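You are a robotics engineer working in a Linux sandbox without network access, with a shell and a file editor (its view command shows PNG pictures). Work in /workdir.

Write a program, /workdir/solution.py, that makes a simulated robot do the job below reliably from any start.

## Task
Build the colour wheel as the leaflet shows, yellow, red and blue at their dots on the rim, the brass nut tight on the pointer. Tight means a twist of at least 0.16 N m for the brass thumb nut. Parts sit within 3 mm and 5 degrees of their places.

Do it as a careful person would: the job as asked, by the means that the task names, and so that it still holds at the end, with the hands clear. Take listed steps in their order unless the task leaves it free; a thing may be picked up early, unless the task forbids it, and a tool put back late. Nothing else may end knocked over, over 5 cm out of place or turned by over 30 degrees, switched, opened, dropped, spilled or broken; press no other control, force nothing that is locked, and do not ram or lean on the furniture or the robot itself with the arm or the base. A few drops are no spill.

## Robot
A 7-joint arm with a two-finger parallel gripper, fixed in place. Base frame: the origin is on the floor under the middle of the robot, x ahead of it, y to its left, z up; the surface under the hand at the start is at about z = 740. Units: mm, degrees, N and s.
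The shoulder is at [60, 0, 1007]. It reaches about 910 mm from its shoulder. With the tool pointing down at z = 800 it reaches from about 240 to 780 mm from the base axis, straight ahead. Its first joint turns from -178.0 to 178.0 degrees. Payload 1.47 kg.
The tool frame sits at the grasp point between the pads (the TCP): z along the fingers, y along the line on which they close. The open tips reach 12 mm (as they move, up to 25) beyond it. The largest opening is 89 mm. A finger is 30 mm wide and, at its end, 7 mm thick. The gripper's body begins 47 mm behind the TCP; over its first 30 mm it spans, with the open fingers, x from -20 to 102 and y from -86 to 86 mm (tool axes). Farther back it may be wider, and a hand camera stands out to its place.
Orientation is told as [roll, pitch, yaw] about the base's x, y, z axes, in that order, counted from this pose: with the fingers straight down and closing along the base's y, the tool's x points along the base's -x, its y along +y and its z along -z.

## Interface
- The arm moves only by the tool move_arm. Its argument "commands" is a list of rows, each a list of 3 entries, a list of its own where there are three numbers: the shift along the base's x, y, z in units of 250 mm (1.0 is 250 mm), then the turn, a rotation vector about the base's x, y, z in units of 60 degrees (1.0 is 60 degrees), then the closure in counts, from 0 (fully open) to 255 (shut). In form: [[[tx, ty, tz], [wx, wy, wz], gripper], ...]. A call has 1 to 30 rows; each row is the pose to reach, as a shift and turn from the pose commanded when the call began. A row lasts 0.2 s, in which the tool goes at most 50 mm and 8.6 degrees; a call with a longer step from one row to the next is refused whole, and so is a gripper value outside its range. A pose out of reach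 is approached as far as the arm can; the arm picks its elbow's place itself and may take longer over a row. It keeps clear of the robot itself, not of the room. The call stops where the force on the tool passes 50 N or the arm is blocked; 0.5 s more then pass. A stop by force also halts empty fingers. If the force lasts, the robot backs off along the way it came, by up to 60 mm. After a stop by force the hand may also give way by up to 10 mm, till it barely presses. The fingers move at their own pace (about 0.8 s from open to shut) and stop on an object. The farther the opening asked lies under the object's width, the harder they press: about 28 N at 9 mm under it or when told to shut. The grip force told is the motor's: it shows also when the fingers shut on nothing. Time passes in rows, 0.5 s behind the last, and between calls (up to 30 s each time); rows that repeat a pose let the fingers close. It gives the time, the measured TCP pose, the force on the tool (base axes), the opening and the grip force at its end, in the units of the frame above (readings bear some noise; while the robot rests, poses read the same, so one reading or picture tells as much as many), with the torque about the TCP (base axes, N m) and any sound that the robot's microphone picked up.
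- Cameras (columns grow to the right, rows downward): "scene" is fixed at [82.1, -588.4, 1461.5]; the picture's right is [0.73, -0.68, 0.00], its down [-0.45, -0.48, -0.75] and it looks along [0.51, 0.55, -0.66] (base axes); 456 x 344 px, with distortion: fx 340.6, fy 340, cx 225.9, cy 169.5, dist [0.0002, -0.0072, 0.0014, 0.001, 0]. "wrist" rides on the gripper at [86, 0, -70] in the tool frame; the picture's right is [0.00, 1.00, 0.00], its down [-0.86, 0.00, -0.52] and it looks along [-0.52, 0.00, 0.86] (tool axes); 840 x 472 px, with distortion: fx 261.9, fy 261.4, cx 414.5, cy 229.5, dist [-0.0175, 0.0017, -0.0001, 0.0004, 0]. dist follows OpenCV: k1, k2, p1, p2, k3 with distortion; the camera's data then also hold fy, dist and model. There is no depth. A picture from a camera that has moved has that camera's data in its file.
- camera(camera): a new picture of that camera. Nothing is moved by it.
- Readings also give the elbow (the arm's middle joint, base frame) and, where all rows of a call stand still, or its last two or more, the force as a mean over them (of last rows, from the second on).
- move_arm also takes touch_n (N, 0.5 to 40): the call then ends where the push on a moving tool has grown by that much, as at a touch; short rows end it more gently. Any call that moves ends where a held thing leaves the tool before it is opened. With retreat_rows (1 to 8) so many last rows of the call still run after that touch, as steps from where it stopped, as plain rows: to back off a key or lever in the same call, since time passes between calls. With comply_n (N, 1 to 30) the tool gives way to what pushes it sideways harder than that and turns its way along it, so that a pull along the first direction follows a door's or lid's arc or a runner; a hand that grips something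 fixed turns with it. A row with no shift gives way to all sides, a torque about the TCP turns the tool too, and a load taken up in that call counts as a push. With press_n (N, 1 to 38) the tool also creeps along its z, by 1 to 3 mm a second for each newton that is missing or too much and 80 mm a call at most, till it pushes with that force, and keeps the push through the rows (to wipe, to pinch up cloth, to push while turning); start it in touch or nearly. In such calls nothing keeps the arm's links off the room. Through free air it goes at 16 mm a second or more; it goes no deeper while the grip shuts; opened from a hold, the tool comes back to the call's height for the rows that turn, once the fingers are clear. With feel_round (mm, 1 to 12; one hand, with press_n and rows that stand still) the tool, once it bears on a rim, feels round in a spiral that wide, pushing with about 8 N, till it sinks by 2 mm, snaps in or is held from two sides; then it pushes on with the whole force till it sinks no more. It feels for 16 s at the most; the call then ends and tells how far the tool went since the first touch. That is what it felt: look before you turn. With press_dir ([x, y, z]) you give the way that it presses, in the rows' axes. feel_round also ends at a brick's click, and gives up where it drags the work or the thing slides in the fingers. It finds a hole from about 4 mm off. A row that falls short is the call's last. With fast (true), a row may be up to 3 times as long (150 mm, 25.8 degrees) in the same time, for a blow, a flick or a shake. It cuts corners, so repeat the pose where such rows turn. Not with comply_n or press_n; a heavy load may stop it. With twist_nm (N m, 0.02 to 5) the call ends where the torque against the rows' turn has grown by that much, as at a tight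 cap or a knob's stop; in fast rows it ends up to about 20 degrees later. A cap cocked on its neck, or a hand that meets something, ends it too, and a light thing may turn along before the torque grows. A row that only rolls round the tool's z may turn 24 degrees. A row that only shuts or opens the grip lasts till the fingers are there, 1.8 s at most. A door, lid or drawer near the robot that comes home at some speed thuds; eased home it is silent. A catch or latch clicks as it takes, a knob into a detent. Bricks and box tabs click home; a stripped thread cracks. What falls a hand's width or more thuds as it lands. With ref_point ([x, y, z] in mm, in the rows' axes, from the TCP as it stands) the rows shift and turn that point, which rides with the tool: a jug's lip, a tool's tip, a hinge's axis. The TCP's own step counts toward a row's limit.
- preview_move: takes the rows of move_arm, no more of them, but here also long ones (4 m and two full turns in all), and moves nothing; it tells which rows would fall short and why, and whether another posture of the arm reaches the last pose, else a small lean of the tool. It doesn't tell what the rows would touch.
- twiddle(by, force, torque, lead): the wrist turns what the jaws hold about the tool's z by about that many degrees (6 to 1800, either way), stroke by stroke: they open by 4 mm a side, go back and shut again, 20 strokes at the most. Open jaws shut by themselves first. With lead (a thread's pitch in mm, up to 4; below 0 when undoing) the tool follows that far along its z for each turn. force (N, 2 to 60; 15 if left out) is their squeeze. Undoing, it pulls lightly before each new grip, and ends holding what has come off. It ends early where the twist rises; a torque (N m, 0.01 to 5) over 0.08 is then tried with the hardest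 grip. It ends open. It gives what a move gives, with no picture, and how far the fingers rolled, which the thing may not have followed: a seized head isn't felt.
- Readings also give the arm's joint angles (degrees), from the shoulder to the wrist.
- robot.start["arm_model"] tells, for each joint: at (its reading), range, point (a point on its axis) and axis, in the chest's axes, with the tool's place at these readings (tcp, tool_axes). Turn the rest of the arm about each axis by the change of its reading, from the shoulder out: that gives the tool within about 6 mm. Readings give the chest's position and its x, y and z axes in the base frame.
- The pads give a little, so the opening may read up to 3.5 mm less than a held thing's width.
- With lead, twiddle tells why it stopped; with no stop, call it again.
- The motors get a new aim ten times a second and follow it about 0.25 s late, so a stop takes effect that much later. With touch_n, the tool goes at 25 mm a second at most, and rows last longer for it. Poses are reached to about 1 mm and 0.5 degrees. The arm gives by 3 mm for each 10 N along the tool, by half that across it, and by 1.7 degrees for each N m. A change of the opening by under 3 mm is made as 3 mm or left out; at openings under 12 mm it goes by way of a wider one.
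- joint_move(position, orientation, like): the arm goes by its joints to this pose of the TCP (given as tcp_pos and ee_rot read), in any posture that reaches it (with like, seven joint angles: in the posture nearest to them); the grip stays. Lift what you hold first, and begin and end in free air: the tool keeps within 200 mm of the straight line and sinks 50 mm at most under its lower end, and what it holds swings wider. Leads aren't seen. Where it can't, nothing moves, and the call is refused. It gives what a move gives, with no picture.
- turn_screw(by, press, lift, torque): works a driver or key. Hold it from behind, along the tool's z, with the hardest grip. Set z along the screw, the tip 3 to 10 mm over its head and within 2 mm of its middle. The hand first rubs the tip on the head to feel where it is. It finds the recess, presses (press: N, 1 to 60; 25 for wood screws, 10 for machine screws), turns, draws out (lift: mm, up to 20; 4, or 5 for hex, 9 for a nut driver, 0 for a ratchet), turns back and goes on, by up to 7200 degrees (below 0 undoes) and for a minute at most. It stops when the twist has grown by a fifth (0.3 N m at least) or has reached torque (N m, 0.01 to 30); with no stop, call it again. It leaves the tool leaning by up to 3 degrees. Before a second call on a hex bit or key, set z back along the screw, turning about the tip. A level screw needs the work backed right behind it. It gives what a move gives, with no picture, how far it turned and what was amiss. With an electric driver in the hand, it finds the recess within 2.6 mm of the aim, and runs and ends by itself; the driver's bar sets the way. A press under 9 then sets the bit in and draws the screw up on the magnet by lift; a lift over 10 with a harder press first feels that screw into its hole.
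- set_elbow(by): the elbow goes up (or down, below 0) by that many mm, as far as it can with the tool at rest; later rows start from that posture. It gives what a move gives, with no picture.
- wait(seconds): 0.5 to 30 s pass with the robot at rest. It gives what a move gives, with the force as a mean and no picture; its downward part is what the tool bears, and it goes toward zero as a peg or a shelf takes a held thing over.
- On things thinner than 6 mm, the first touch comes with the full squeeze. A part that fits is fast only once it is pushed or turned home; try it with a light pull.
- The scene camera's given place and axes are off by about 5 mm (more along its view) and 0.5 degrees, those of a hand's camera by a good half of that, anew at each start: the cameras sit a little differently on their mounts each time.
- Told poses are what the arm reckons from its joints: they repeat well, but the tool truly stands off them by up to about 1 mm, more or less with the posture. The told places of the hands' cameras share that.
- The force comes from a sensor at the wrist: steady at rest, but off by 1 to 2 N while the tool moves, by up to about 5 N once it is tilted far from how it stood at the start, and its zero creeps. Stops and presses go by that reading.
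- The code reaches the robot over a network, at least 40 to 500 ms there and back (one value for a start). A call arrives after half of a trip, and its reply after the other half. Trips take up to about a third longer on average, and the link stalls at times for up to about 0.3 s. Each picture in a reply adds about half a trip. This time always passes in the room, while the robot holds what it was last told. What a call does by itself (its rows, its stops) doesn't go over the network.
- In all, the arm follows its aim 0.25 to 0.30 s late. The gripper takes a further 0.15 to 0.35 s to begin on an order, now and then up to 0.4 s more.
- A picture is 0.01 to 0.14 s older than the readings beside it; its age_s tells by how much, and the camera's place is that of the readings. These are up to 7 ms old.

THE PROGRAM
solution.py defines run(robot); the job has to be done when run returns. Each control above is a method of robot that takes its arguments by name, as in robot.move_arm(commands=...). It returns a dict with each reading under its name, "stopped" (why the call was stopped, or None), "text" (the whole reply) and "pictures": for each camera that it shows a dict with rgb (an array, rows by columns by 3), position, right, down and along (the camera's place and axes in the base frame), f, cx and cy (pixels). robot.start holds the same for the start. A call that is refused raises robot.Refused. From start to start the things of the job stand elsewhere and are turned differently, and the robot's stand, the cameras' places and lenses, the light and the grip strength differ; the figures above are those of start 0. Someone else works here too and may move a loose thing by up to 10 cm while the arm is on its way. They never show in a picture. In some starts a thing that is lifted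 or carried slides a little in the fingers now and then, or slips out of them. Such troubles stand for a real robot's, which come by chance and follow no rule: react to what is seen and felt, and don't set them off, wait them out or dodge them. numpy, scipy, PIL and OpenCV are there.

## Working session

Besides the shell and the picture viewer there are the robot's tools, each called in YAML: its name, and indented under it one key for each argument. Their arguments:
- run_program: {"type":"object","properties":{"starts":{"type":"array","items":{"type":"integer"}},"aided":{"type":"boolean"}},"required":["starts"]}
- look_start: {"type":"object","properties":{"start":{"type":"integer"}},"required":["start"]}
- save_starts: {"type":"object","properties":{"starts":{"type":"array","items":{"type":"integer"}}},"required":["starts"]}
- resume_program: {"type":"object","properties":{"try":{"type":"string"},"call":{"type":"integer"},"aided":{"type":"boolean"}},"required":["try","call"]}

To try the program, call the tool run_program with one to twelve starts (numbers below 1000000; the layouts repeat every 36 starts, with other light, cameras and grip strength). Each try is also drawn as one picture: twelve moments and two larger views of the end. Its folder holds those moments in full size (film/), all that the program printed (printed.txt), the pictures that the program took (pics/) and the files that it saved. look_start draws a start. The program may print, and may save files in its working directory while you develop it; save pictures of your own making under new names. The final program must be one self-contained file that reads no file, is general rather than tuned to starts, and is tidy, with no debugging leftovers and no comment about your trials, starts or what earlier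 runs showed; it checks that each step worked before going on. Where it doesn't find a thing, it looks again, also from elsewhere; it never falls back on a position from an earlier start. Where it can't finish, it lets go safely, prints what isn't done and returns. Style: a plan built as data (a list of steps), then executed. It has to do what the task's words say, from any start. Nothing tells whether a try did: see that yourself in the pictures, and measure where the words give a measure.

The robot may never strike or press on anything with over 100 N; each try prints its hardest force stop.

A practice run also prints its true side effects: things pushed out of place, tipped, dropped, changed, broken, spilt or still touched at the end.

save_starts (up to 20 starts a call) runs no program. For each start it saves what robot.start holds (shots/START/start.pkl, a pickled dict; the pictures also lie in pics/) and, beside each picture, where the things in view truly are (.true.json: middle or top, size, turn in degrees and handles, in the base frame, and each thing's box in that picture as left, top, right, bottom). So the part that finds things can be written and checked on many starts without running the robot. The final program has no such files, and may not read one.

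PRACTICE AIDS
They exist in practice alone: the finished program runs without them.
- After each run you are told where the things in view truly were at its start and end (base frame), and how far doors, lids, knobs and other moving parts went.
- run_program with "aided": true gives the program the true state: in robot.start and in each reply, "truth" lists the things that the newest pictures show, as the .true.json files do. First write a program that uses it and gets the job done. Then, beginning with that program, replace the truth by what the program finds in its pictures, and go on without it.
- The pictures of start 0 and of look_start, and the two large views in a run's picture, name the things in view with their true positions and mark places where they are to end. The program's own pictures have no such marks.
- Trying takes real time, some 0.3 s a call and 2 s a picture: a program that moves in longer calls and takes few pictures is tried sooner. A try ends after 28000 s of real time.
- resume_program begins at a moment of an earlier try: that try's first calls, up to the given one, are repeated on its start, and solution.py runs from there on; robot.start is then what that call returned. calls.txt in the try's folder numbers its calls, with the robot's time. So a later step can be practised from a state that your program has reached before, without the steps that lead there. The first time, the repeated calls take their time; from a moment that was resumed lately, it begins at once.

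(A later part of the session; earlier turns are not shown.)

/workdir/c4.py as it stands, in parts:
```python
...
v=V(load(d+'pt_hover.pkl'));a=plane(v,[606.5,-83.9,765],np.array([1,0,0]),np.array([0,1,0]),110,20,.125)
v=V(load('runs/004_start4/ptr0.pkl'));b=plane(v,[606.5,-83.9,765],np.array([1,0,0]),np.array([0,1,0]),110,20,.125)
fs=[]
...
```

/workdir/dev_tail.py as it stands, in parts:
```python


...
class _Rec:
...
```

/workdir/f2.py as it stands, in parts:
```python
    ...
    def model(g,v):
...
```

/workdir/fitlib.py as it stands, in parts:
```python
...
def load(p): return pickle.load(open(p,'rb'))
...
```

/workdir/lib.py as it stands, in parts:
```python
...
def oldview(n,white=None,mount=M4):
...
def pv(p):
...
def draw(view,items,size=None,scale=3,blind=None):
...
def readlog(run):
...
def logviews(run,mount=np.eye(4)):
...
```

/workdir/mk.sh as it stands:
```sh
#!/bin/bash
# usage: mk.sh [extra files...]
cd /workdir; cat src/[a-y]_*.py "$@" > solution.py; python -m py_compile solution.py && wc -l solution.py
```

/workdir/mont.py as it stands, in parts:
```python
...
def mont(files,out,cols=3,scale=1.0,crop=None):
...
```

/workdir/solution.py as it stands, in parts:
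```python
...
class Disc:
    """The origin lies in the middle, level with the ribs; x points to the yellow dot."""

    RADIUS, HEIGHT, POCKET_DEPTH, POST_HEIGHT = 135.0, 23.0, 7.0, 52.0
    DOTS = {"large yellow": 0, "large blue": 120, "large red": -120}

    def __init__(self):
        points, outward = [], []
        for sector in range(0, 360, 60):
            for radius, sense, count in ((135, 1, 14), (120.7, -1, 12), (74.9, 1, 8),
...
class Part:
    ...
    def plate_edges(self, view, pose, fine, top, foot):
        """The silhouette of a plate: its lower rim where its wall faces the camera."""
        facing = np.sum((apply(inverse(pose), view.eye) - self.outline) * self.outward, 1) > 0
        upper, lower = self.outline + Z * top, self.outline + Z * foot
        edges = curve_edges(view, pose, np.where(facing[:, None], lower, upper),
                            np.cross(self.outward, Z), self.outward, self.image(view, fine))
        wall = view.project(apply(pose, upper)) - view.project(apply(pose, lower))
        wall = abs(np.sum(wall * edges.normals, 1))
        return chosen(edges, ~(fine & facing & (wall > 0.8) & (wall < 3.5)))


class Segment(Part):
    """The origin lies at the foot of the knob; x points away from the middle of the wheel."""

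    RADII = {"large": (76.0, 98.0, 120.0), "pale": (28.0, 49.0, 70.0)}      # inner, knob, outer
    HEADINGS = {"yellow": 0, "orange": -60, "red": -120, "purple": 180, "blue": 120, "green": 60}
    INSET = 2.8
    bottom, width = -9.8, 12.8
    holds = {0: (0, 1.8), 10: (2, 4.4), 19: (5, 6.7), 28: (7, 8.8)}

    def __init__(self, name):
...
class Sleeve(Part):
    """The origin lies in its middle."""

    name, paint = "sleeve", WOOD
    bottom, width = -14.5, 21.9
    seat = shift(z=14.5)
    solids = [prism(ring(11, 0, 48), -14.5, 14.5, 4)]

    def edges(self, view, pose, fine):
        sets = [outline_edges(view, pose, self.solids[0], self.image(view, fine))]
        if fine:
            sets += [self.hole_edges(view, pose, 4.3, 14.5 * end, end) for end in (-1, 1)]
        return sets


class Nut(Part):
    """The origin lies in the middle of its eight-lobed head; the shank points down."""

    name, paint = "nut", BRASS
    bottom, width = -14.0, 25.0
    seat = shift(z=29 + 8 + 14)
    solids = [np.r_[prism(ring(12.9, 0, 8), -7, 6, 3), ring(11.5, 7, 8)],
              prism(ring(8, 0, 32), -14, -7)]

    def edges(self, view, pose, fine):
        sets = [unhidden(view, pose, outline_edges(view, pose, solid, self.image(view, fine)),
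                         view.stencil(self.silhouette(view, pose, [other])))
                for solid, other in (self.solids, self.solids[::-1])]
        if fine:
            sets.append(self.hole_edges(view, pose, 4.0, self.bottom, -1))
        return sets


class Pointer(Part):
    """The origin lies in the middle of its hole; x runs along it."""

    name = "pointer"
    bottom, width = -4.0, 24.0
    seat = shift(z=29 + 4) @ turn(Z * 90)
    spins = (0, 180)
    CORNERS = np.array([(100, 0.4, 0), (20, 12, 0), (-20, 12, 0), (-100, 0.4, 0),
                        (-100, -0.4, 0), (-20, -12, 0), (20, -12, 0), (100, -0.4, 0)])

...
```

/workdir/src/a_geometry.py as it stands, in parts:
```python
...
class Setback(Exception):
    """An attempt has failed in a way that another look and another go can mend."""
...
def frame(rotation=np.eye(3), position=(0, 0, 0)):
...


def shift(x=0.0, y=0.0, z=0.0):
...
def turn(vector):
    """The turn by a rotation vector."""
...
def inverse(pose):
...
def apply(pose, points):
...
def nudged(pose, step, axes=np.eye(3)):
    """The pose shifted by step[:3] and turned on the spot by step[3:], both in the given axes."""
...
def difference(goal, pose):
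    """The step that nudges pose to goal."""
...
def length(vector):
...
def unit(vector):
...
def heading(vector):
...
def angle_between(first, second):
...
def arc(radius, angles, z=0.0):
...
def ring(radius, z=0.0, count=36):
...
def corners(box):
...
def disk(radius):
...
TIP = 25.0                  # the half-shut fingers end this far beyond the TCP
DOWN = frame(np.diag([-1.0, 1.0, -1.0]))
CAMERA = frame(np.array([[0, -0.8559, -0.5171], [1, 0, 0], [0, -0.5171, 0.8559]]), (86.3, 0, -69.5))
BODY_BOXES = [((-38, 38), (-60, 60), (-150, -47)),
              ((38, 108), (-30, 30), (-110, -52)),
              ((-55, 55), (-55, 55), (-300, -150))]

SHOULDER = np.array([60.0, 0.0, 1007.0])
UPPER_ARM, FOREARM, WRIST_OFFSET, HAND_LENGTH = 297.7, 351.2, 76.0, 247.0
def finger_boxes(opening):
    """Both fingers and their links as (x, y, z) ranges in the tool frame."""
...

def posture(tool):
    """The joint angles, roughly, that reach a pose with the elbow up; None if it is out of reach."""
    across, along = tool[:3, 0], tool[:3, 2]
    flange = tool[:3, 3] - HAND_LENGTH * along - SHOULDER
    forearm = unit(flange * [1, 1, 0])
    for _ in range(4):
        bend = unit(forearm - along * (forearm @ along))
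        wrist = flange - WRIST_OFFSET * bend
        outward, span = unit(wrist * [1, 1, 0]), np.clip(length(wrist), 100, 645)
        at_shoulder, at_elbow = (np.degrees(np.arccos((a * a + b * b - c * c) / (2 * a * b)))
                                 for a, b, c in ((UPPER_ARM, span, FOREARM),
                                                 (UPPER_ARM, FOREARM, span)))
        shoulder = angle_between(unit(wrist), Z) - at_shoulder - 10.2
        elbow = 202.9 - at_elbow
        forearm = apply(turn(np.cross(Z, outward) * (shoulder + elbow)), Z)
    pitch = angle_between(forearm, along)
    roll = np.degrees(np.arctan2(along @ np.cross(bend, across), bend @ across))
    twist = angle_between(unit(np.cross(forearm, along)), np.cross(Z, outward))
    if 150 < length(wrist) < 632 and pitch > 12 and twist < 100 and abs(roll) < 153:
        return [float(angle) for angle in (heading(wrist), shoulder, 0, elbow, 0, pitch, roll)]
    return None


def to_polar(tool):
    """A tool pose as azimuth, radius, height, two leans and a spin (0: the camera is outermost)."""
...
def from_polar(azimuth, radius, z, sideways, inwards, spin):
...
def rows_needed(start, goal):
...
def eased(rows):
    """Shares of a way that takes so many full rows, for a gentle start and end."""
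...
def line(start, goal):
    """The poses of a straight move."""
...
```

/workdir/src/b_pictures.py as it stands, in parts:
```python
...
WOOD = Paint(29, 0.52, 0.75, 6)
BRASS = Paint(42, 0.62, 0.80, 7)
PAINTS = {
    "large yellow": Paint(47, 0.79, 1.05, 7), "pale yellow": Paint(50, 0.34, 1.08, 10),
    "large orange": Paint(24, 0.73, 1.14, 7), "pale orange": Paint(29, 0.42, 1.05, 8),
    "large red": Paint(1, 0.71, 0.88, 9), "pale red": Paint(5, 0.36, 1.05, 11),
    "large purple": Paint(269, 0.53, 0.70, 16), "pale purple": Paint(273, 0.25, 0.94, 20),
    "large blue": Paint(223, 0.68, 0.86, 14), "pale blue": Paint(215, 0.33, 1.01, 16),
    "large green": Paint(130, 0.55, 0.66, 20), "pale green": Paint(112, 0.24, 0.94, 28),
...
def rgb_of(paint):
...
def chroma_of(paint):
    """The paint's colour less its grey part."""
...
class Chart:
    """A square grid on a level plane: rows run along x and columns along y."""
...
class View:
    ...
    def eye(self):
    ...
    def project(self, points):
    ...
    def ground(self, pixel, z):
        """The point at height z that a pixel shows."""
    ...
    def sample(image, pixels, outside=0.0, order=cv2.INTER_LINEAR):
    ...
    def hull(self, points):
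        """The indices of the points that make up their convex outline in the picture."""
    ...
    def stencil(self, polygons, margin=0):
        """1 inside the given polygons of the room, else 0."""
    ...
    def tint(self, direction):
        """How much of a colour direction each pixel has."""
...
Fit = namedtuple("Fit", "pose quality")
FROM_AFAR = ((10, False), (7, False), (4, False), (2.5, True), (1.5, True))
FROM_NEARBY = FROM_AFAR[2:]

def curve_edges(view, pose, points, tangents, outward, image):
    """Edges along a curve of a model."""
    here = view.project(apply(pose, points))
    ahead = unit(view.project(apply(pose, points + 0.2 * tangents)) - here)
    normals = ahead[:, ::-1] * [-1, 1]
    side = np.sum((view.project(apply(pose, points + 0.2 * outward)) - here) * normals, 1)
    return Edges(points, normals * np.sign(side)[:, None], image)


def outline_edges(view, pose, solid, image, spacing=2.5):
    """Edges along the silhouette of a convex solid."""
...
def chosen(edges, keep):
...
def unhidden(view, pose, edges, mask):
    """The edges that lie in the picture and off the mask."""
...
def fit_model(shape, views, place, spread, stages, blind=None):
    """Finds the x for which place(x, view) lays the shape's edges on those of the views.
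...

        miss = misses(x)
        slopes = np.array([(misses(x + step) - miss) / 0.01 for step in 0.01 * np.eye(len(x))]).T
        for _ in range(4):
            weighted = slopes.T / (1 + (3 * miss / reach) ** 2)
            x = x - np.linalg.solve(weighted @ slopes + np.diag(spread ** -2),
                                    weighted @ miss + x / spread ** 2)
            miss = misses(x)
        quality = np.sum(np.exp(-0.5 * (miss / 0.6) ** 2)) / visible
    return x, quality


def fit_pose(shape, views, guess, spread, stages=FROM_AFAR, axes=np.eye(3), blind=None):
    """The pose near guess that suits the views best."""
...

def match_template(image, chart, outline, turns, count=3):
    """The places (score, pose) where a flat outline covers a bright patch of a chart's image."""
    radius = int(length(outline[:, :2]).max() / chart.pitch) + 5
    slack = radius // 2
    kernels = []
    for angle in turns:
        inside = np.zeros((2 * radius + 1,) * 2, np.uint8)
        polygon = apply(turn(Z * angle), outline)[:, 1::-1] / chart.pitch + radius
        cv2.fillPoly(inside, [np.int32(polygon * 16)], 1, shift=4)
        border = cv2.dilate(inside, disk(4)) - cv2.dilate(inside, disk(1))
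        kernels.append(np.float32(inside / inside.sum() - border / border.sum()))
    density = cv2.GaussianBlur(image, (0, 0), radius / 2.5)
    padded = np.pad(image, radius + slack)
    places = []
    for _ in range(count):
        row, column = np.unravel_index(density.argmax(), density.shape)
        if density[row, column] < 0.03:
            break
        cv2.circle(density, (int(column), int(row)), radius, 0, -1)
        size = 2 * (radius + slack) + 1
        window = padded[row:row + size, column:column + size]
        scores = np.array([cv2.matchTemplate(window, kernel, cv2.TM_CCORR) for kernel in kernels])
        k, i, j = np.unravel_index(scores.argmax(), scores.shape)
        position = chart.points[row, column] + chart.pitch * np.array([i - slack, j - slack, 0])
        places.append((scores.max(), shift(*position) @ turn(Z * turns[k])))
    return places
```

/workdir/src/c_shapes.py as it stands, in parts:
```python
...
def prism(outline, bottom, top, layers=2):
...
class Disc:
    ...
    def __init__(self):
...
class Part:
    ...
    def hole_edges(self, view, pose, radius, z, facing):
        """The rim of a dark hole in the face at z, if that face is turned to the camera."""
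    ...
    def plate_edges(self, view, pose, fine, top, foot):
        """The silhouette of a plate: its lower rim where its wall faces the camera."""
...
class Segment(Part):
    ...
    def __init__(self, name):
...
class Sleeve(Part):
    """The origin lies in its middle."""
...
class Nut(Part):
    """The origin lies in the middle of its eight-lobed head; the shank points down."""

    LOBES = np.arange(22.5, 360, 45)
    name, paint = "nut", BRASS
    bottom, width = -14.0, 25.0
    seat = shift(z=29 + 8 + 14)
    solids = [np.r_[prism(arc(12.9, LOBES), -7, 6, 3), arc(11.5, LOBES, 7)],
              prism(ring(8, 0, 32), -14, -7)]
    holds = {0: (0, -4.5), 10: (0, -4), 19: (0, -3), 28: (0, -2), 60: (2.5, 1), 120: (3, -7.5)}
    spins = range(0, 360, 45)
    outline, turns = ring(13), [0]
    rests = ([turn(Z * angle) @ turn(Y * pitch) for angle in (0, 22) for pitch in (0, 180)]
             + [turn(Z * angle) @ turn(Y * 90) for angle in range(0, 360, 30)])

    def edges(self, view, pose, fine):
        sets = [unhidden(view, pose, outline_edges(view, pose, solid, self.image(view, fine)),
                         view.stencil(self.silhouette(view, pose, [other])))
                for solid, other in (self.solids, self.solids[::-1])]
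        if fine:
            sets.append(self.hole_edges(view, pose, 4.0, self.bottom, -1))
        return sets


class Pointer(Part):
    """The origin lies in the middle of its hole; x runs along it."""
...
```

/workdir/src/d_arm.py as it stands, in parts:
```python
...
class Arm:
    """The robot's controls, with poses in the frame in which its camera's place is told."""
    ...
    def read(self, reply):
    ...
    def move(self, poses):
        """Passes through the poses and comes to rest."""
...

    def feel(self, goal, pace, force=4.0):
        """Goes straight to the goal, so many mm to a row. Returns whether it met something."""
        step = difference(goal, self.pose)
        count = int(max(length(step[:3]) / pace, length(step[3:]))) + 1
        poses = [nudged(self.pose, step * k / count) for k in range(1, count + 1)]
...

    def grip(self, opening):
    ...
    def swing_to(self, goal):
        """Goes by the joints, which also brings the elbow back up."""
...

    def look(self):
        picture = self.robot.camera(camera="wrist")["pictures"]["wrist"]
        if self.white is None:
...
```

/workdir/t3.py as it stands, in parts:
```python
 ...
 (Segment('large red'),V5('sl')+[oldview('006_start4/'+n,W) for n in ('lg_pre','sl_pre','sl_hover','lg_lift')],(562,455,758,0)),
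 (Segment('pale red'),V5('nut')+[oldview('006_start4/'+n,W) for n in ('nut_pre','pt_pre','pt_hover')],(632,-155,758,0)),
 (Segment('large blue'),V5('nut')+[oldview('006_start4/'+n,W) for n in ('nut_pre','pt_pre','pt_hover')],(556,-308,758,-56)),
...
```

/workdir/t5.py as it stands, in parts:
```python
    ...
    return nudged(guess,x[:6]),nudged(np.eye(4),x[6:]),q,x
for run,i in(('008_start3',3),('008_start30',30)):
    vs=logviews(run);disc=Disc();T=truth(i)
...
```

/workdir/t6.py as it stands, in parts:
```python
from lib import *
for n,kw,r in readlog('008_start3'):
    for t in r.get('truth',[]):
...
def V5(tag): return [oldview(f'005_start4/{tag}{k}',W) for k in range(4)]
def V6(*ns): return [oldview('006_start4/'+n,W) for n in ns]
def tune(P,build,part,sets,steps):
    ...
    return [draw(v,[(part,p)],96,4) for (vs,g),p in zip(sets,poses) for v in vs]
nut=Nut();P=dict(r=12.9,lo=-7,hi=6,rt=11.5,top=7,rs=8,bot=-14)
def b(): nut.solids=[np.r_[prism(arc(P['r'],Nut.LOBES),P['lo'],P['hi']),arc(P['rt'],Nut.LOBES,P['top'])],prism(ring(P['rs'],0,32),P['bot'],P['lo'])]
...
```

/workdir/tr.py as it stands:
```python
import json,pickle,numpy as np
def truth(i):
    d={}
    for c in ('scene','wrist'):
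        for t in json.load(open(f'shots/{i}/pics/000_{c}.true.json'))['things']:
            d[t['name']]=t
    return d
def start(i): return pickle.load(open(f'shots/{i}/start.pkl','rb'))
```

View /workdir/v/a.png

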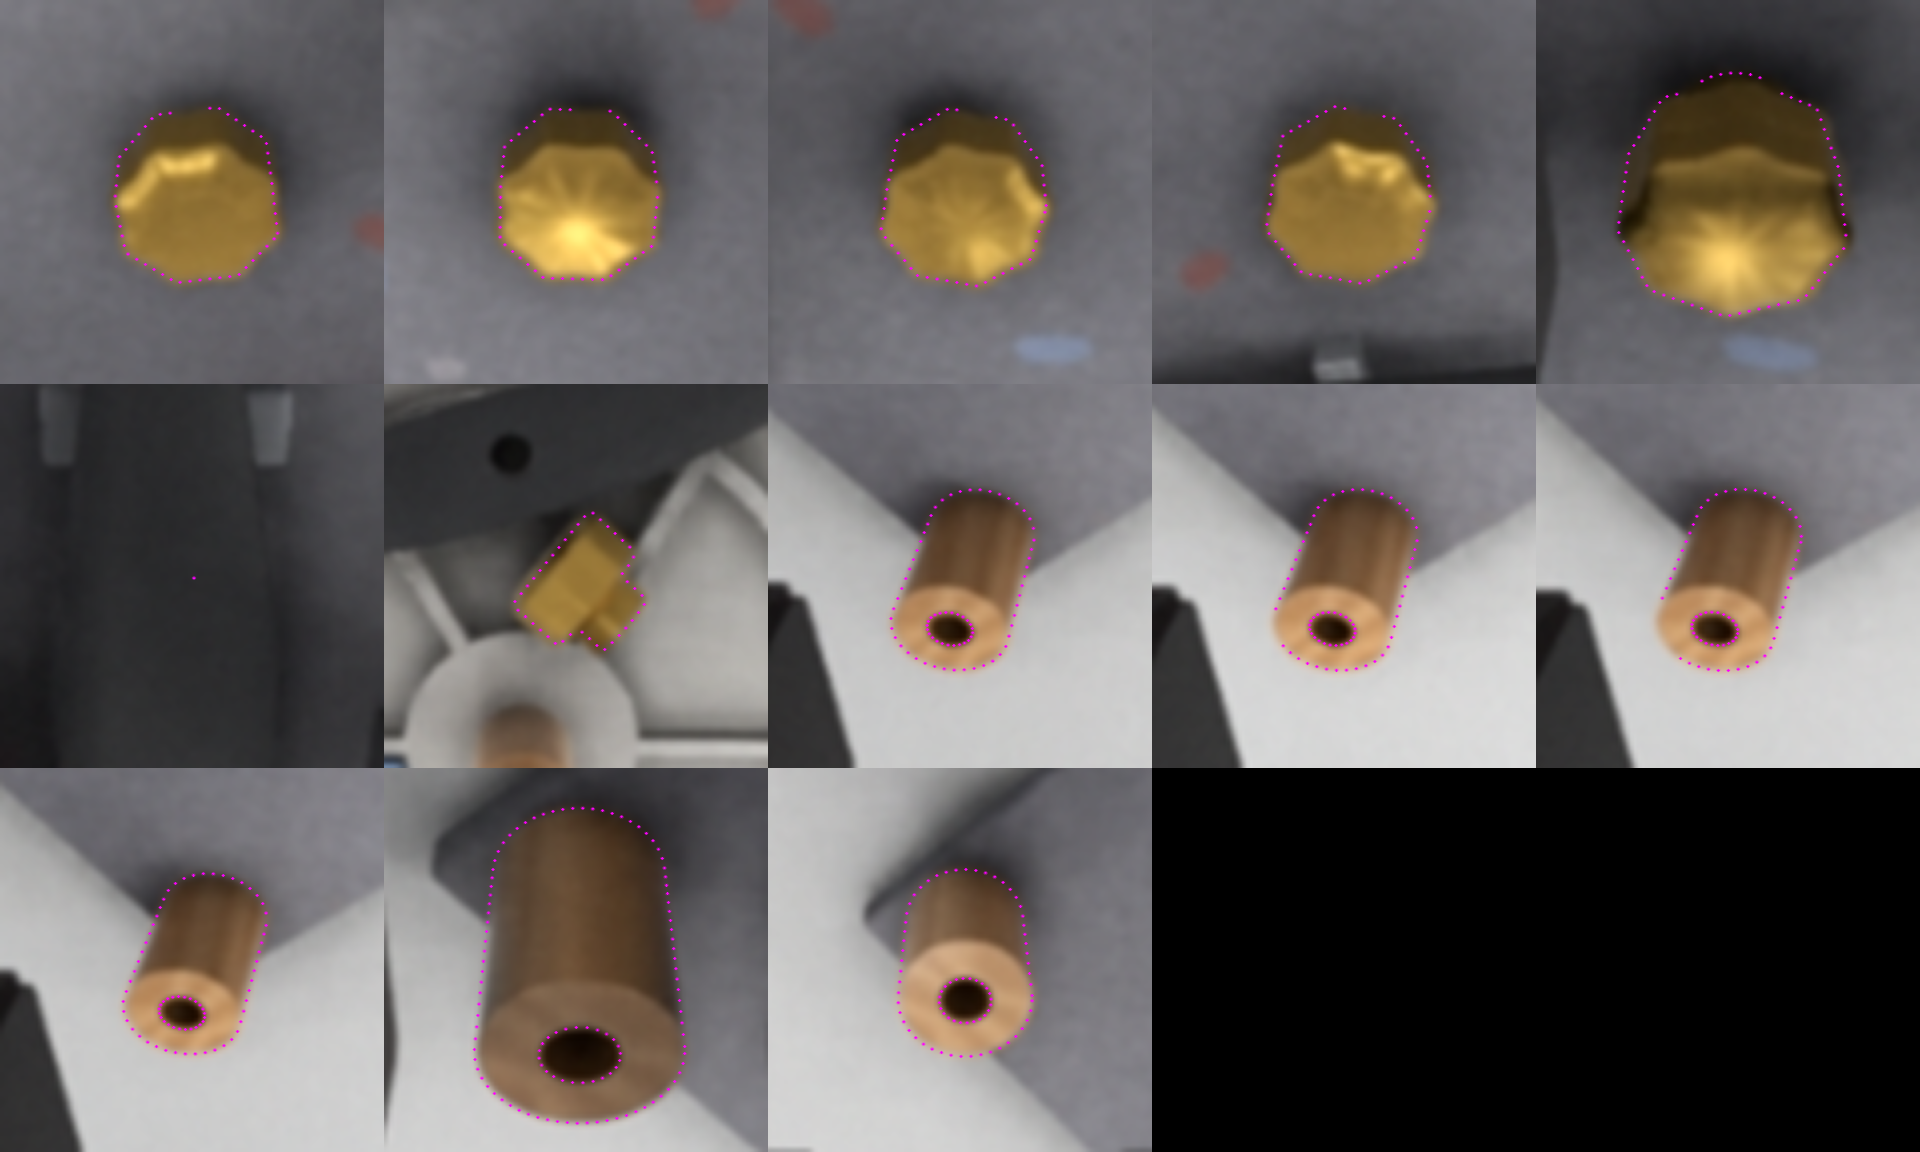

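```bash
cd /workdir && python - <<'EOF'
p='src/c_shapes.py';s=open(p).read()
s=s.replace("np.r_[prism(arc(12.9, LOBES), -7, 6, 3), arc(11.5, LOBES, 7)]","np.r_[prism(arc(12.6, LOBES), -6.3, 5.7, 3), arc(11.7, LOBES, 6.5), ring(7, 7.7, 16)]")
s=s.replace("prism(ring(8, 0, 32), -14, -7)","prism(ring(7, 0, 32), -13, -6.3)")
s=s.replace("bottom, width = -14.0, 25.0","bottom, width = -13.0, 25.0").replace("shift(z=29 + 8 + 14)","shift(z=29 + 8 + 13)")
s=s.replace("holds = {0: (0, -4.5), 10: (0, -4), 19: (0, -3), 28: (0, -2), 60: (2.5, 1), 120: (3, -7.5)}","holds = {0: (0, -3.5), 10: (0, -3), 19: (0, -2), 28: (0, -2), 60: (2.5, 2), 120: (3, -6.5)}")
open(p,'w').write(s)
p='src/b_pictures.py';s=open(p).read()
s=s.replace("def match_template(image, chart, outline, turns, count=3):","def match_template(image, chart, outline, turns, count=4):")
old=s[s.index("    density = cv2.GaussianBlur(image"):s.index("    padded = np.pad")]
s=s.replace(old,'''    density = (cv2.filter2D(image, -1, kernels[0]) if len(kernels) == 1
               else cv2.GaussianBlur(image, (0, 0), radius / 2.5))
''')
open(p,'w').write(s)
EOF
python t5.py | grep -E "sleeve|nut"
cat > t7.py <<'EOF'
from lib import *
from tr import *
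W=np.array([182.42,179.6,179.69])
ims=[]
for part,tag,z,spin,ns in((Sleeve(),'sl',-2.3,0,('pre','lift','over','down')),(Nut(),'nut',-6,-180-18,('pre','lift','over')),(Pointer(),'pt',-4,180,('pre','lift','over'))):
    g=turn(Z*spin)@shift(z=z)@DOWN@shift(z=-TIP)
    for n in ns:
        v=oldview(f'006_start4/{tag}_{n}',W)
        for pri in ([3,.2,3,.3,5,5],[3,.2,.2,.3,1,5]):
            f=fit_pose(part,[v],v.tool@inverse(g),pri,FROM_NEARBY,v.tool[:3,:3])
            print(tag,n,difference(inverse(v.tool)@f.pose,inverse(g)),round(f.quality,2),end=' | ')
        print(pv(f.pose));ims.append(draw(v,[(part,f.pose)],100 if tag!='pt' else 400,4 if tag!='pt' else 1))
mont(ims,'v/a.png',4)
for i in range(36):
    for t in json.load(open(f'shots/{i}/pics/000_scene.true.json'))['things']+json.load(open(f'shots/{i}/pics/000_wrist.true.json'))['things']:
        if 'board' in t['name'] or 'leaf' in t['name']: print(i,t)
print([t for n,kw,r in readlog('008_start3') for t in r.get('truth',[]) if 'board' in t['name']][:1])
EOF
python t7.py
```

```text
sleeve 0 0.4 s0.65 v1 q0.91 j0.85 c0.78 d1 t0 | s0.64 v2 q0.92 j0.84 c0.79 d1 t1 | s0.59 v2 q0.87 j0.84 c0.77 d1 t1 | s0.54 v2 q0.34 j0.25 c0.92 d509 t93
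nut 90 0.9 s0.84 v0 q0.82 j0.80 c0.78 d1 t93 | s0.78 v1 q0.82 j0.80 c0.84 d1 t92 | s0.64 v2 q0.94 j0.80 c0.71 d1 t91 | s0.50 v1 q0.41 j0.40 c1.00 d646 t91
sleeve 90 0.4 s0.86 v0 q0.74 j0.72 c0.80 d1 t96 | s0.83 v1 q0.92 j0.72 c0.81 d1 t95 | s0.74 v2 q0.80 j0.72 c0.81 d1 t86 | s0.53 v0 q0.39 j0.26 c0.94 d272 t92
nut 0 0.8 s0.87 v0 q0.79 j0.67 c0.83 d1 t3 | s0.72 v1 q0.79 j0.67 c0.78 d3 t88 | s0.51 v1 q0.46 j0.25 c0.99 d729 t89 | s0.50 v0 q0.32 j0.24 c0.91 d729 t88
sl pre [-1.06 -0.18  1.2   0.    1.14 -0.67] 0.82 | sl pre [-0.03 -0.16  0.2   0.01  0.11  3.97] 0.74 | [ 452.51  515.92  763.24 -133.9     0.16    0.02]
sl lift [-1.2   0.04  1.35  0.02  0.76 -0.13] 0.96 | sl lift [-0.03  0.02  0.16  0.01 -0.35  0.92] 0.81 | [ 452.57  515.69  863.19 -130.84    0.44    0.38]
sl over [-0.79  0.04  0.92  0.01  0.78 -0.36] 0.93 | sl over [0.04 0.03 0.1  0.02 0.03 1.02] 0.87 | [ 574.13   88.1   842.28 -130.85    0.08    0.05]
sl down [-0.76  0.05  0.86 -0.01  0.66  0.1 ] 0.93 | sl down [ 0.01  0.04  0.09  0.01 -0.03  0.93] 0.88 | [ 574.34   88.29  837.66 -130.76    0.09    0.09]
nut pre [ 1.76 -0.5  -0.92  0.04  2.52  0.91] 0.64 | nut pre [ 0.89 -0.5  -0.02  0.02  0.02  0.21] 0.62 | [ 548.58 -133.36  761.93   17.91   -0.07    0.02]
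nut lift [-0.51  0.02  1.51 -0.   -0.96 -0.44] 0.88 | nut lift [ 1.05 -0.01  0.07  0.01  0.3  -0.23] 0.68 | [ 548.85 -133.73  862.54   18.37   -0.37    0.01]
nut over [-0.61  0.07  1.55 -0.01  0.03  0.59] 0.78 | nut over [ 1.05  0.03  0.07  0.    0.33 -0.08] 0.68 | [574.96  88.92 840.92  18.2   -0.4    0.04]
pt pre [-1.06 -0.44  1.55 -0.06  0.26 -0.07] 0.64 | pt pre [ 0.32 -0.42  0.16 -0.05  0.86  0.  ] 0.59 | [606.06 -84.04 760.3    0.07  -0.82   0.02]
pt lift [-0.91  0.06  1.86  0.    0.68 -0.06] 0.92 | pt lift [ 0.13  0.06  0.29  0.    1.5  -0.06] 0.71 | [606.23 -84.5  860.81   0.13  -1.5    0.01]
pt over [-0.7   0.05  1.66  0.    0.74 -0.11] 0.82 | pt over [ 0.65 -0.03  0.21 -0.    1.32 -0.18] 0.71 | [574.18  89.16 831.68  90.07   0.07  -1.45]
[]
```

View /workdir/v/a.png

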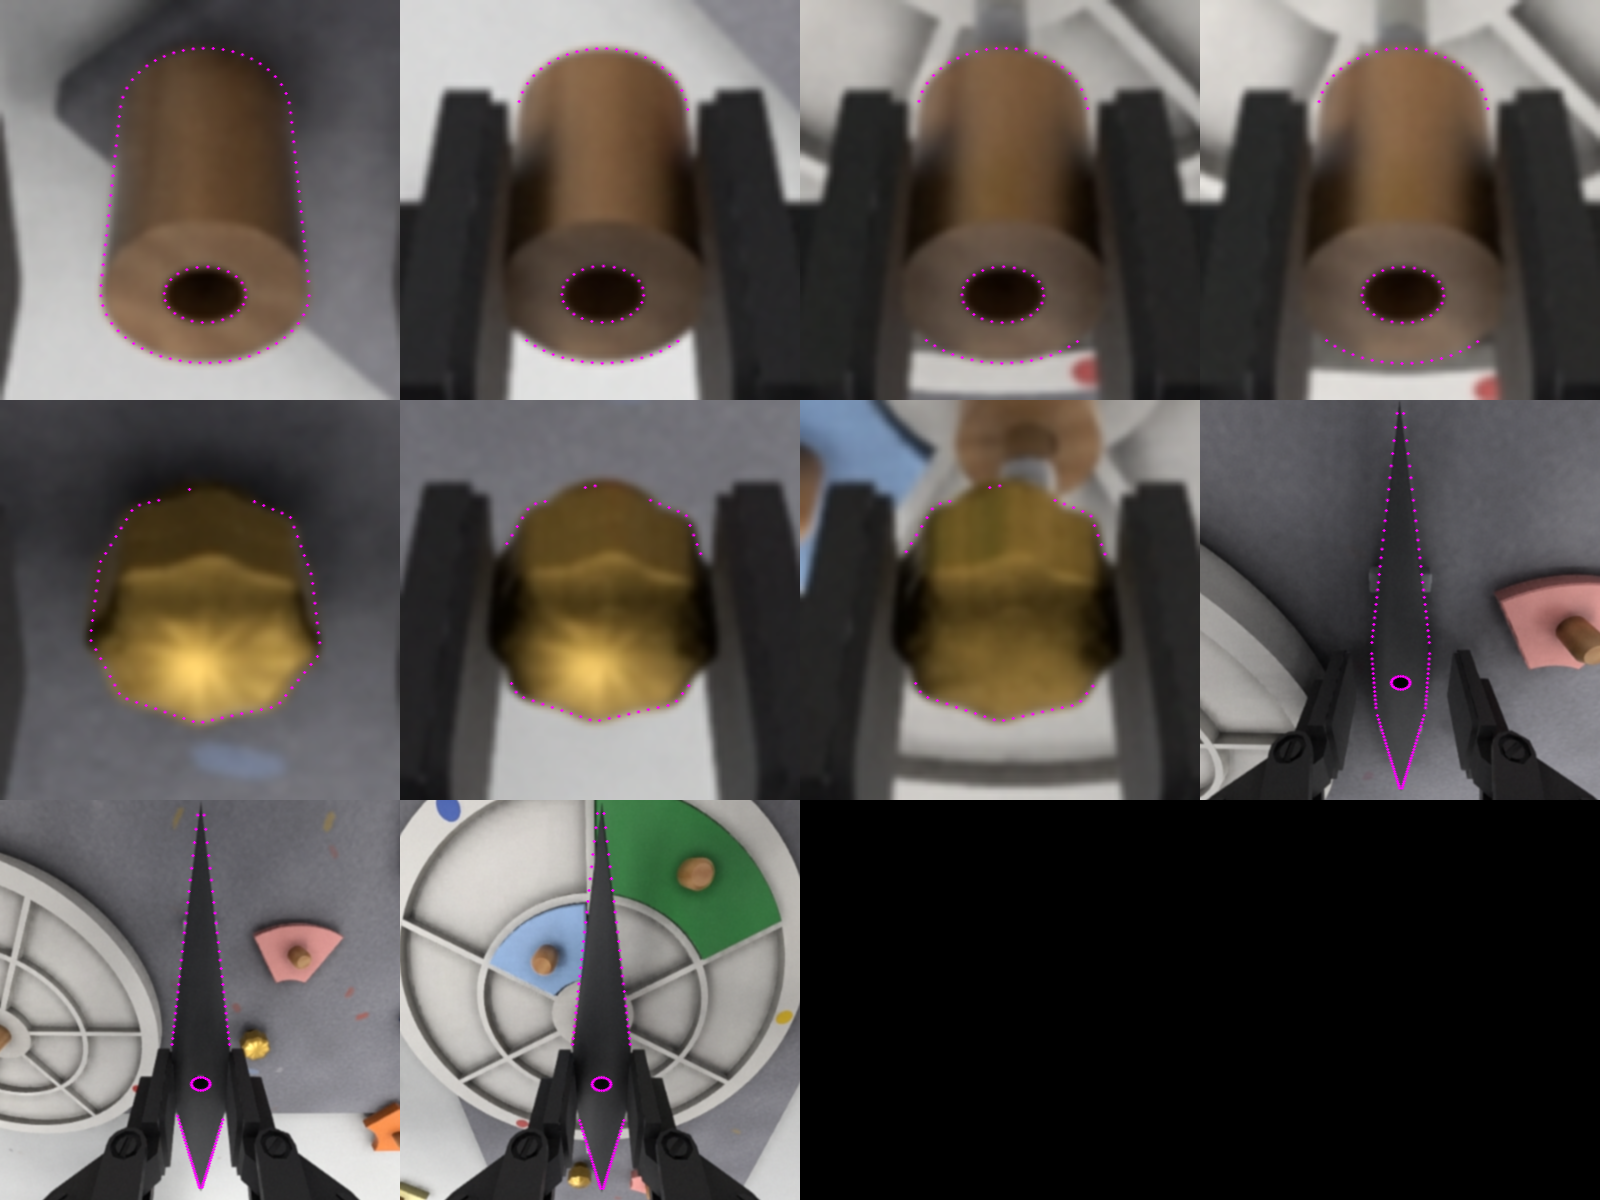

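```bash
cd /workdir && cat > t8.py <<'EOF'
exec(open('t6.py').read().split("nut=Nut()")[0].replace("for n,kw,r in readlog('008_start3'):","for n,kw,r in []:"))
pt=Pointer();P=dict(tip=100,tw=0.4,sx=20,sw=12,top=4,foot=-4,hole=4.2)
def b():
    Pointer.CORNERS=np.array([(P['tip'],P['tw'],0),(P['sx'],P['sw'],0),(-P['sx'],P['sw'],0),(-P['tip'],P['tw'],0),(-P['tip'],-P['tw'],0),(-P['sx'],-P['sw'],0),(P['sx'],-P['sw'],0),(P['tip'],-P['tw'],0)]);pt.__init__()
    Pointer.edges=lambda self,view,pose,fine:[self.plate_edges(view,pose,fine,P['top'],P['foot'])]+([self.hole_edges(view,pose,P['hole'],4,1)] if fine else [])
P0=dict(P)
for k in('tip','sx'): P.pop(k)
class D(dict):
    def __missing__(s,k): return P0[k]
P=D(P)
ims=tune(P,b,pt,[(V5('nut')+V6('pt_pre','pt_hover')+[oldview('004_start4/ptr0',W)],shift(606.3,-84,761))],.1)
g=turn(Z*180)@shift(z=-4)@DOWN@shift(z=-TIP)
for n in ('pre','lift','over'):
    v=oldview(f'006_start4/pt_{n}',W)
    for pri in ([3,.2,3,.3,5,5],[3,.2,.2,.3,1,5]):
        f=fit_pose(pt,[v],v.tool@inverse(g),pri,FROM_NEARBY,v.tool[:3,:3])
        print(n,difference(inverse(v.tool)@f.pose,inverse(g)),round(f.quality,2),end=' | ')
    print(pv(f.pose))
# board
vs=logviews('008_start30');v=vs[0]
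for px in((124,43),(717,45),(705,258),(141,257)): print(v.ground(px,749)-[571.6,-9.5,0])
print([v.ground(px,740)-[571.6,-9.5,0] for px in((50,395),(787,392),(205,9),(490,12))])
EOF
python t8.py
```

```text
pointer 0.5985349882215419
0.751 {'tw': -0.1, 'sw': 12.1, 'top': 3.5, 'foot': -3.6, 'hole': 4.2} [array([606.53, -83.87, 760.76,   0.12,   0.13,  -0.58])]
pre [ 0.67 -0.47 -0.11 -0.04 -0.07 -0.07] 0.68 | pre [ 0.61 -0.47 -0.03 -0.05 -0.1  -0.07] 0.68 | [606.34 -83.98 760.49   0.14   0.14   0.01]
lift [ 0.43  0.06  0.6   0.    0.17 -0.06] 0.94 | lift [ 0.74  0.05  0.17  0.    0.36 -0.06] 0.92 | [606.84 -84.49 860.93   0.14  -0.36   0.01]
over [ 0.52  0.05  0.51  0.    0.14 -0.07] 0.83 | over [ 0.8   0.05  0.13  0.    0.3  -0.06] 0.82 | [574.26  89.31 831.77  89.95   0.08  -0.43]
[182.91 435.96 749.  ]
[ 177.95 -435.07  749.  ]
[-140.66 -451.73  749.  ]
[-137.18  444.15  749.  ]
[array([-386.37,  650.09,  740.  ]), array([-382.55, -640.37,  740.  ]), array([233.34, 317.97, 740.  ]), array([ 225.48, -101.64,  740.  ])]
```

```bash
cd /workdir && cat > src/c_shapes.py <<'EOF'


# ---------------------------------------------------------------- the things on the bench

def prism(outline, bottom, top, layers=2):
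    return np.concatenate([outline + Z * z for z in np.linspace(bottom, top, layers)])


def between(start, end, count):
    return np.linspace(start, end, count + 2)[1:-1]


def polygon(vertices, spacing):
    """Points on the sides of a counter-clockwise polygon, and the outward normals there."""
    vertices = np.array([(x, y, 0.0) for x, y in vertices])
    sides = list(zip(vertices, np.roll(vertices, -1, 0)))
    points = [between(start, end, int(length(end - start) / spacing)) for start, end in sides]
    normals = [unit(np.cross(end - start, Z)) for start, end in sides]
    return np.concatenate(points), np.repeat(normals, [len(side) for side in points], 0)


class Board:
    """The dark work board under the disc. The origin lies in the middle of its top."""

    HALF_SIZE, THICKNESS = (160, 440), 9.0
    UNDER_DISC = shift(22, 0, -23)

    def __init__(self):
        x, y = self.HALF_SIZE
        self.outline, self.outward = polygon([(x, -y), (x, y), (-x, y), (-x, -y)], 8)
        # The hand keeps off the leaflet that leans behind the board and off the wall at its left.
        leaflet = [(x + 28 + 0.3 * z, across, z)
                   for across in range(-345, 346, 15) for z in range(0, 330, 15)]
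        wall = [(along, y + 210, z) for along in range(-400, 300, 25) for z in range(0, 500, 25)]
        self.surroundings = np.array(leaflet + wall, float)

    def edges(self, view, pose, fine):
        return [curve_edges(view, pose, self.outline, self.outward, view.tint(-np.ones(3)))]


class Disc:
    """The origin lies in the middle, level with the ribs; x points to the yellow dot."""

    RADIUS, POCKET_DEPTH, POST_HEIGHT = 135.0, 7.0, 52.0
    DOTS = {"large yellow": 0, "large blue": 120, "large red": -120}

    def __init__(self):
        points, outward = [], []
        for sector in range(0, 360, 60):
            for radius, sense, count in ((self.RADIUS, 1, 14), (120.7, -1, 12), (74.9, 1, 8),
                                         (70.8, -1, 8), (27, 1, 4)):
                angles = sector + between(-26, 26, count)
                points.append(arc(radius, angles))
                outward.append(arc(sense, angles))
            for side in (-1, 1):
                rib = turn(Z * (sector + 30))
                radii = np.r_[between(28, 69, 6), between(76, 119, 6)]
                points.append(apply(rib, np.outer(radii, X) + 2.0 * side * Y))
                outward.append(apply(rib, np.tile(side * Y, (len(radii), 1))))
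        self.points, self.outward = np.concatenate(points), np.concatenate(outward)
        self.cloud = np.r_[self.points, prism(ring(self.RADIUS, 0, 120), -20, 0, 3),
                           prism(ring(4, 0, 6), 0, self.POST_HEIGHT, 14)]

    def edges(self, view, pose, fine):
        return [curve_edges(view, pose, self.points, self.outward, view.grey)]

    def dot_strength(self, view, pose):
        """0 to 3: how clearly the three dots show at their places."""
        return sum(view.sample(view.likeness(PAINTS[name]),
                               view.project(apply(pose, arc(128, [angle]) + ring(2.5, 0, 6)))).mean()
                   for name, angle in self.DOTS.items())

    def sighting(self, view, chart):
        """Where on a chart a view shows the bright rim, turned by its dots; else None."""
        image = view.sample(view.grey, view.project(chart.points))
        reach = int(150 / chart.pitch)
        radii = length(np.mgrid[-reach:reach + 1, -reach:reach + 1].T * chart.pitch)
        rim, beyond = abs(radii - 128) < 6, abs(radii - 143) < 6
        contrast = cv2.filter2D(image, -1, np.float32(rim / rim.sum() - beyond / beyond.sum()))
        centre = chart.points[np.unravel_index(contrast.argmax(), contrast.shape)]
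        poses = [shift(*centre) @ turn(Z * angle) for angle in np.arange(0, 360, 1.5)]
        pose = max(poses, key=lambda pose: self.dot_strength(view, pose))
        return pose if self.dot_strength(view, pose) > 1.0 else None


class Part:
    """A loose part, whose z axis points up when it is seated. Each kind has:

    solids       convex point sets that make it up
    outline      its shape from above, and the turns at which to look for that
    rests        the ways in which it may lie
    symmetries   the turns that leave it as it is
    width        what the fingers measure when they hold it
    holds        for each lean of the tool against its axis, the (x, z) where the fingertips end
    spins        the turns of the tool about its axis with which it can be held
    seat         its place in the frame of the disc
    entry        how far above the seat it first meets the ribs or the post
    """

    pose, seated = None, False
    turns, spins, poor_spins = [0], [0], []
    rests = symmetries = [np.eye(4)]
    can_lie, play = False, 0.05

    @cached_property
    def cloud(self):
        return np.concatenate(self.solids)

    @cached_property
    def radius(self):
        return length(self.cloud[:, :2]).max()

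    @cached_property
    def grasps(self):
        """Its grasps as (lean, spin, pose of the tool in its frame)."""
        return [(lean, spin, turn(Z * spin) @ shift(x=sense * x, z=z) @ turn(-Y * sense * lean)
                 @ DOWN @ shift(z=-TIP))
                for lean, (x, z) in self.holds.items() for spin in self.spins
                for sense in ((1, -1) if lean else (1,))]

    def likeness(self, view):
        return view.likeness(self.paint)

    def image(self, view, fine):
        return view.tint(chroma_of(self.paint)) if fine else self.likeness(view)

    def sightings(self, view, chart):
        """Places (score, pose) on a chart where a view shows a patch of its colour and size."""
        image = view.sample(self.likeness(view) * (1 - view.hand), view.project(chart.points))
        return match_template(image, chart, self.outline, self.turns)

    def silhouette(self, view, pose, solids=None):
        placed = [apply(pose, solid) for solid in solids or self.solids]
        return [solid[view.hull(solid)] for solid in placed]

    def hole_edges(self, view, pose, radius, z):
        """The rim of a dark hole in the end face at z, if that face is turned to the camera."""
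        seen = np.sign(z) * unit(apply(inverse(pose), view.eye) - Z * z)[2] > 0.35
        edges = curve_edges(view, pose, ring(radius, z, 24), ring(-1, 0, 24), view.grey)
        return chosen(edges, np.full(24, seen))

    def plate_edges(self, view, pose, fine, top, foot):
        """The silhouette of a plate: its lower rim where its wall faces the camera."""
        facing = np.sum((apply(inverse(pose), view.eye) - self.outline) * self.outward, 1) > 0
        upper, lower = self.outline + Z * top, self.outline + Z * foot
        edges = curve_edges(view, pose, np.where(facing[:, None], lower, upper), self.outward,
                            self.image(view, fine))
        wall = view.project(apply(pose, upper)) - view.project(apply(pose, lower))
        wall = abs(np.sum(wall * edges.normals, 1))
        blurred = facing & (wall > 0.8) & (wall < 3.5)
        return chosen(edges, ~(blurred & fine))


class Segment(Part):
    """The origin lies at the foot of the knob; x points away from the middle of the wheel."""

    RADII = {"large": (76.0, 98.0, 120.0), "pale": (28.0, 49.0, 70.0)}      # inner, knob, outer
    HEADINGS = {"yellow": 0, "orange": -60, "red": -120, "purple": 180, "blue": 120, "green": 60}
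    # With these spins the fingers hide much of the plate from the camera.
    POOR_SPINS = {"large": (15, 105, 135, 150), "pale": (0, 30, 105, 120, 135, 150, 165)}
    THICKNESS, INSET = 9.8, 2.8

    width, entry, play = 12.8, Disc.POCKET_DEPTH, 0.3
    holds = {0: (0, 1.8), 10: (2, 4.4), 19: (5, 6.7), 28: (7, 8.8)}
    turns, spins = range(0, 360, 10), range(-165, 181, 15)
    rests = [np.eye(4)] + [turn(axis) for axis in ring(16, 0, 5)]

    def __init__(self, name):
        size, colour = name.split()
        inner, knob, outer = self.RADII[size]
        self.name, self.paint, self.poor_spins = name, PAINTS[name], self.POOR_SPINS[size]
        self.seat = (turn(Z * self.HEADINGS[colour])
                     @ shift(x=knob, z=self.THICKNESS - Disc.POCKET_DEPTH))

        def rim(radius, shares):
            return arc(radius, shares * (30 - np.degrees(np.arcsin(self.INSET / radius))))

        far, near = (between(-1, 1, int(radius / 2.5)) for radius in (outer, inner))
        left, right = (between(*(rim(radius, np.array([side]))[0] for radius in (outer, inner)), 16)
                       for side in (1, -1))
        self.outline = np.r_[rim(outer, far), left, rim(inner, -near), right[::-1]] - knob * X
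        self.outward = np.r_[unit(rim(outer, far)), arc(1, [120] * 16),
                             -unit(rim(inner, -near)), arc(1, [-120] * 16)]
        self.tops = [np.concatenate([rim(radius, np.linspace(start, start + 0.5, 4))
                                     for radius in np.linspace(inner, outer, 5)]) - knob * X
                     for start in (-1, -0.5, 0, 0.5)]
        self.knob = np.r_[prism(ring(6.4, 0, 28), 0, 13, 3), ring(4, 17.4, 28)]
        self.solids = [prism(top, -self.THICKNESS, 0) for top in self.tops] + [self.knob]

    def silhouette(self, view, pose, solids=None):
        exposed = self.tops + [self.knob] if self.seated else None
        return super().silhouette(view, pose, solids or exposed)

    def edges(self, view, pose, fine):
        rim = self.plate_edges(view, pose, fine, -0.8, -1.3 if self.seated else -8.7)
        sets = [unhidden(view, pose, rim, view.stencil(self.silhouette(view, pose, [self.knob]), 2))]
        if fine:
            contrast = 0.75 * rgb_of(WOOD) - rgb_of(self.paint)
            knob = outline_edges(view, pose, self.knob, view.tint(contrast))
            plate = cv2.erode(view.stencil(self.silhouette(view, pose, self.tops)), disk(3))
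            sets.append(unhidden(view, pose, knob, 1 - plate))
        return sets


class Sleeve(Part):
    """The origin lies in its middle."""

    name, paint, can_lie = "sleeve", WOOD, True
    solids, outline = [prism(ring(11, 0, 48), -14.5, 14.5, 4)], ring(13)
    rests = [np.eye(4)] + [turn(Z * angle) @ turn(Y * 90) for angle in range(0, 180, 30)]
    symmetries = [turn(Z * angle) @ turn(X * flip) for flip in (0, 180) for angle in range(0, 360, 30)]
    holds = {0: (0, -3.5), 10: (0, -3), 19: (0, -2), 30: (-3.5, -4.5), 60: (1.7, 3), 90: (5, 0)}
    width, seat, entry = 21.9, shift(z=14.5), Disc.POST_HEIGHT

    def edges(self, view, pose, fine):
        sets = [outline_edges(view, pose, self.solids[0], self.image(view, fine))]
        if fine and not self.seated:
            sets += [self.hole_edges(view, pose, 4.3, z) for z in (-14.5, 14.5)]
        return sets


class Pointer(Part):
    """The origin lies in the middle of its hole; x runs along it."""

    name = "pointer"
    outline, outward = polygon([(100, 0), (20, 12), (-20, 12), (-100, 0), (-20, -12), (20, -12)], 3)
    solids = [prism(outline, -4, 4)]
    turns, symmetries = range(0, 180, 4), [np.eye(4), turn(Z * 180)]
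    rests = [np.eye(4), turn(Y * 8), turn(-Y * 8)]
    holds = {0: (0, -2.5), 19: (0, 2.5)}
    width, seat, entry = 24.0, shift(z=29 + 4) @ turn(Z * 90), Disc.POST_HEIGHT - 29

    def likeness(self, view):
        return view.blackness

    def image(self, view, fine):
        return view.tint(-np.ones(3))

    def edges(self, view, pose, fine):
        sets = [self.plate_edges(view, pose, fine, 3.5, -3.6)]
        if fine and not self.seated:
            sets.append(self.hole_edges(view, pose, 4.2, 4))
        return sets


class Nut(Part):
    """The origin lies in the middle of its eight-lobed head; the shank points down."""

    LOBES = np.arange(22.5, 360, 45)

    name, paint, can_lie = "nut", BRASS, True
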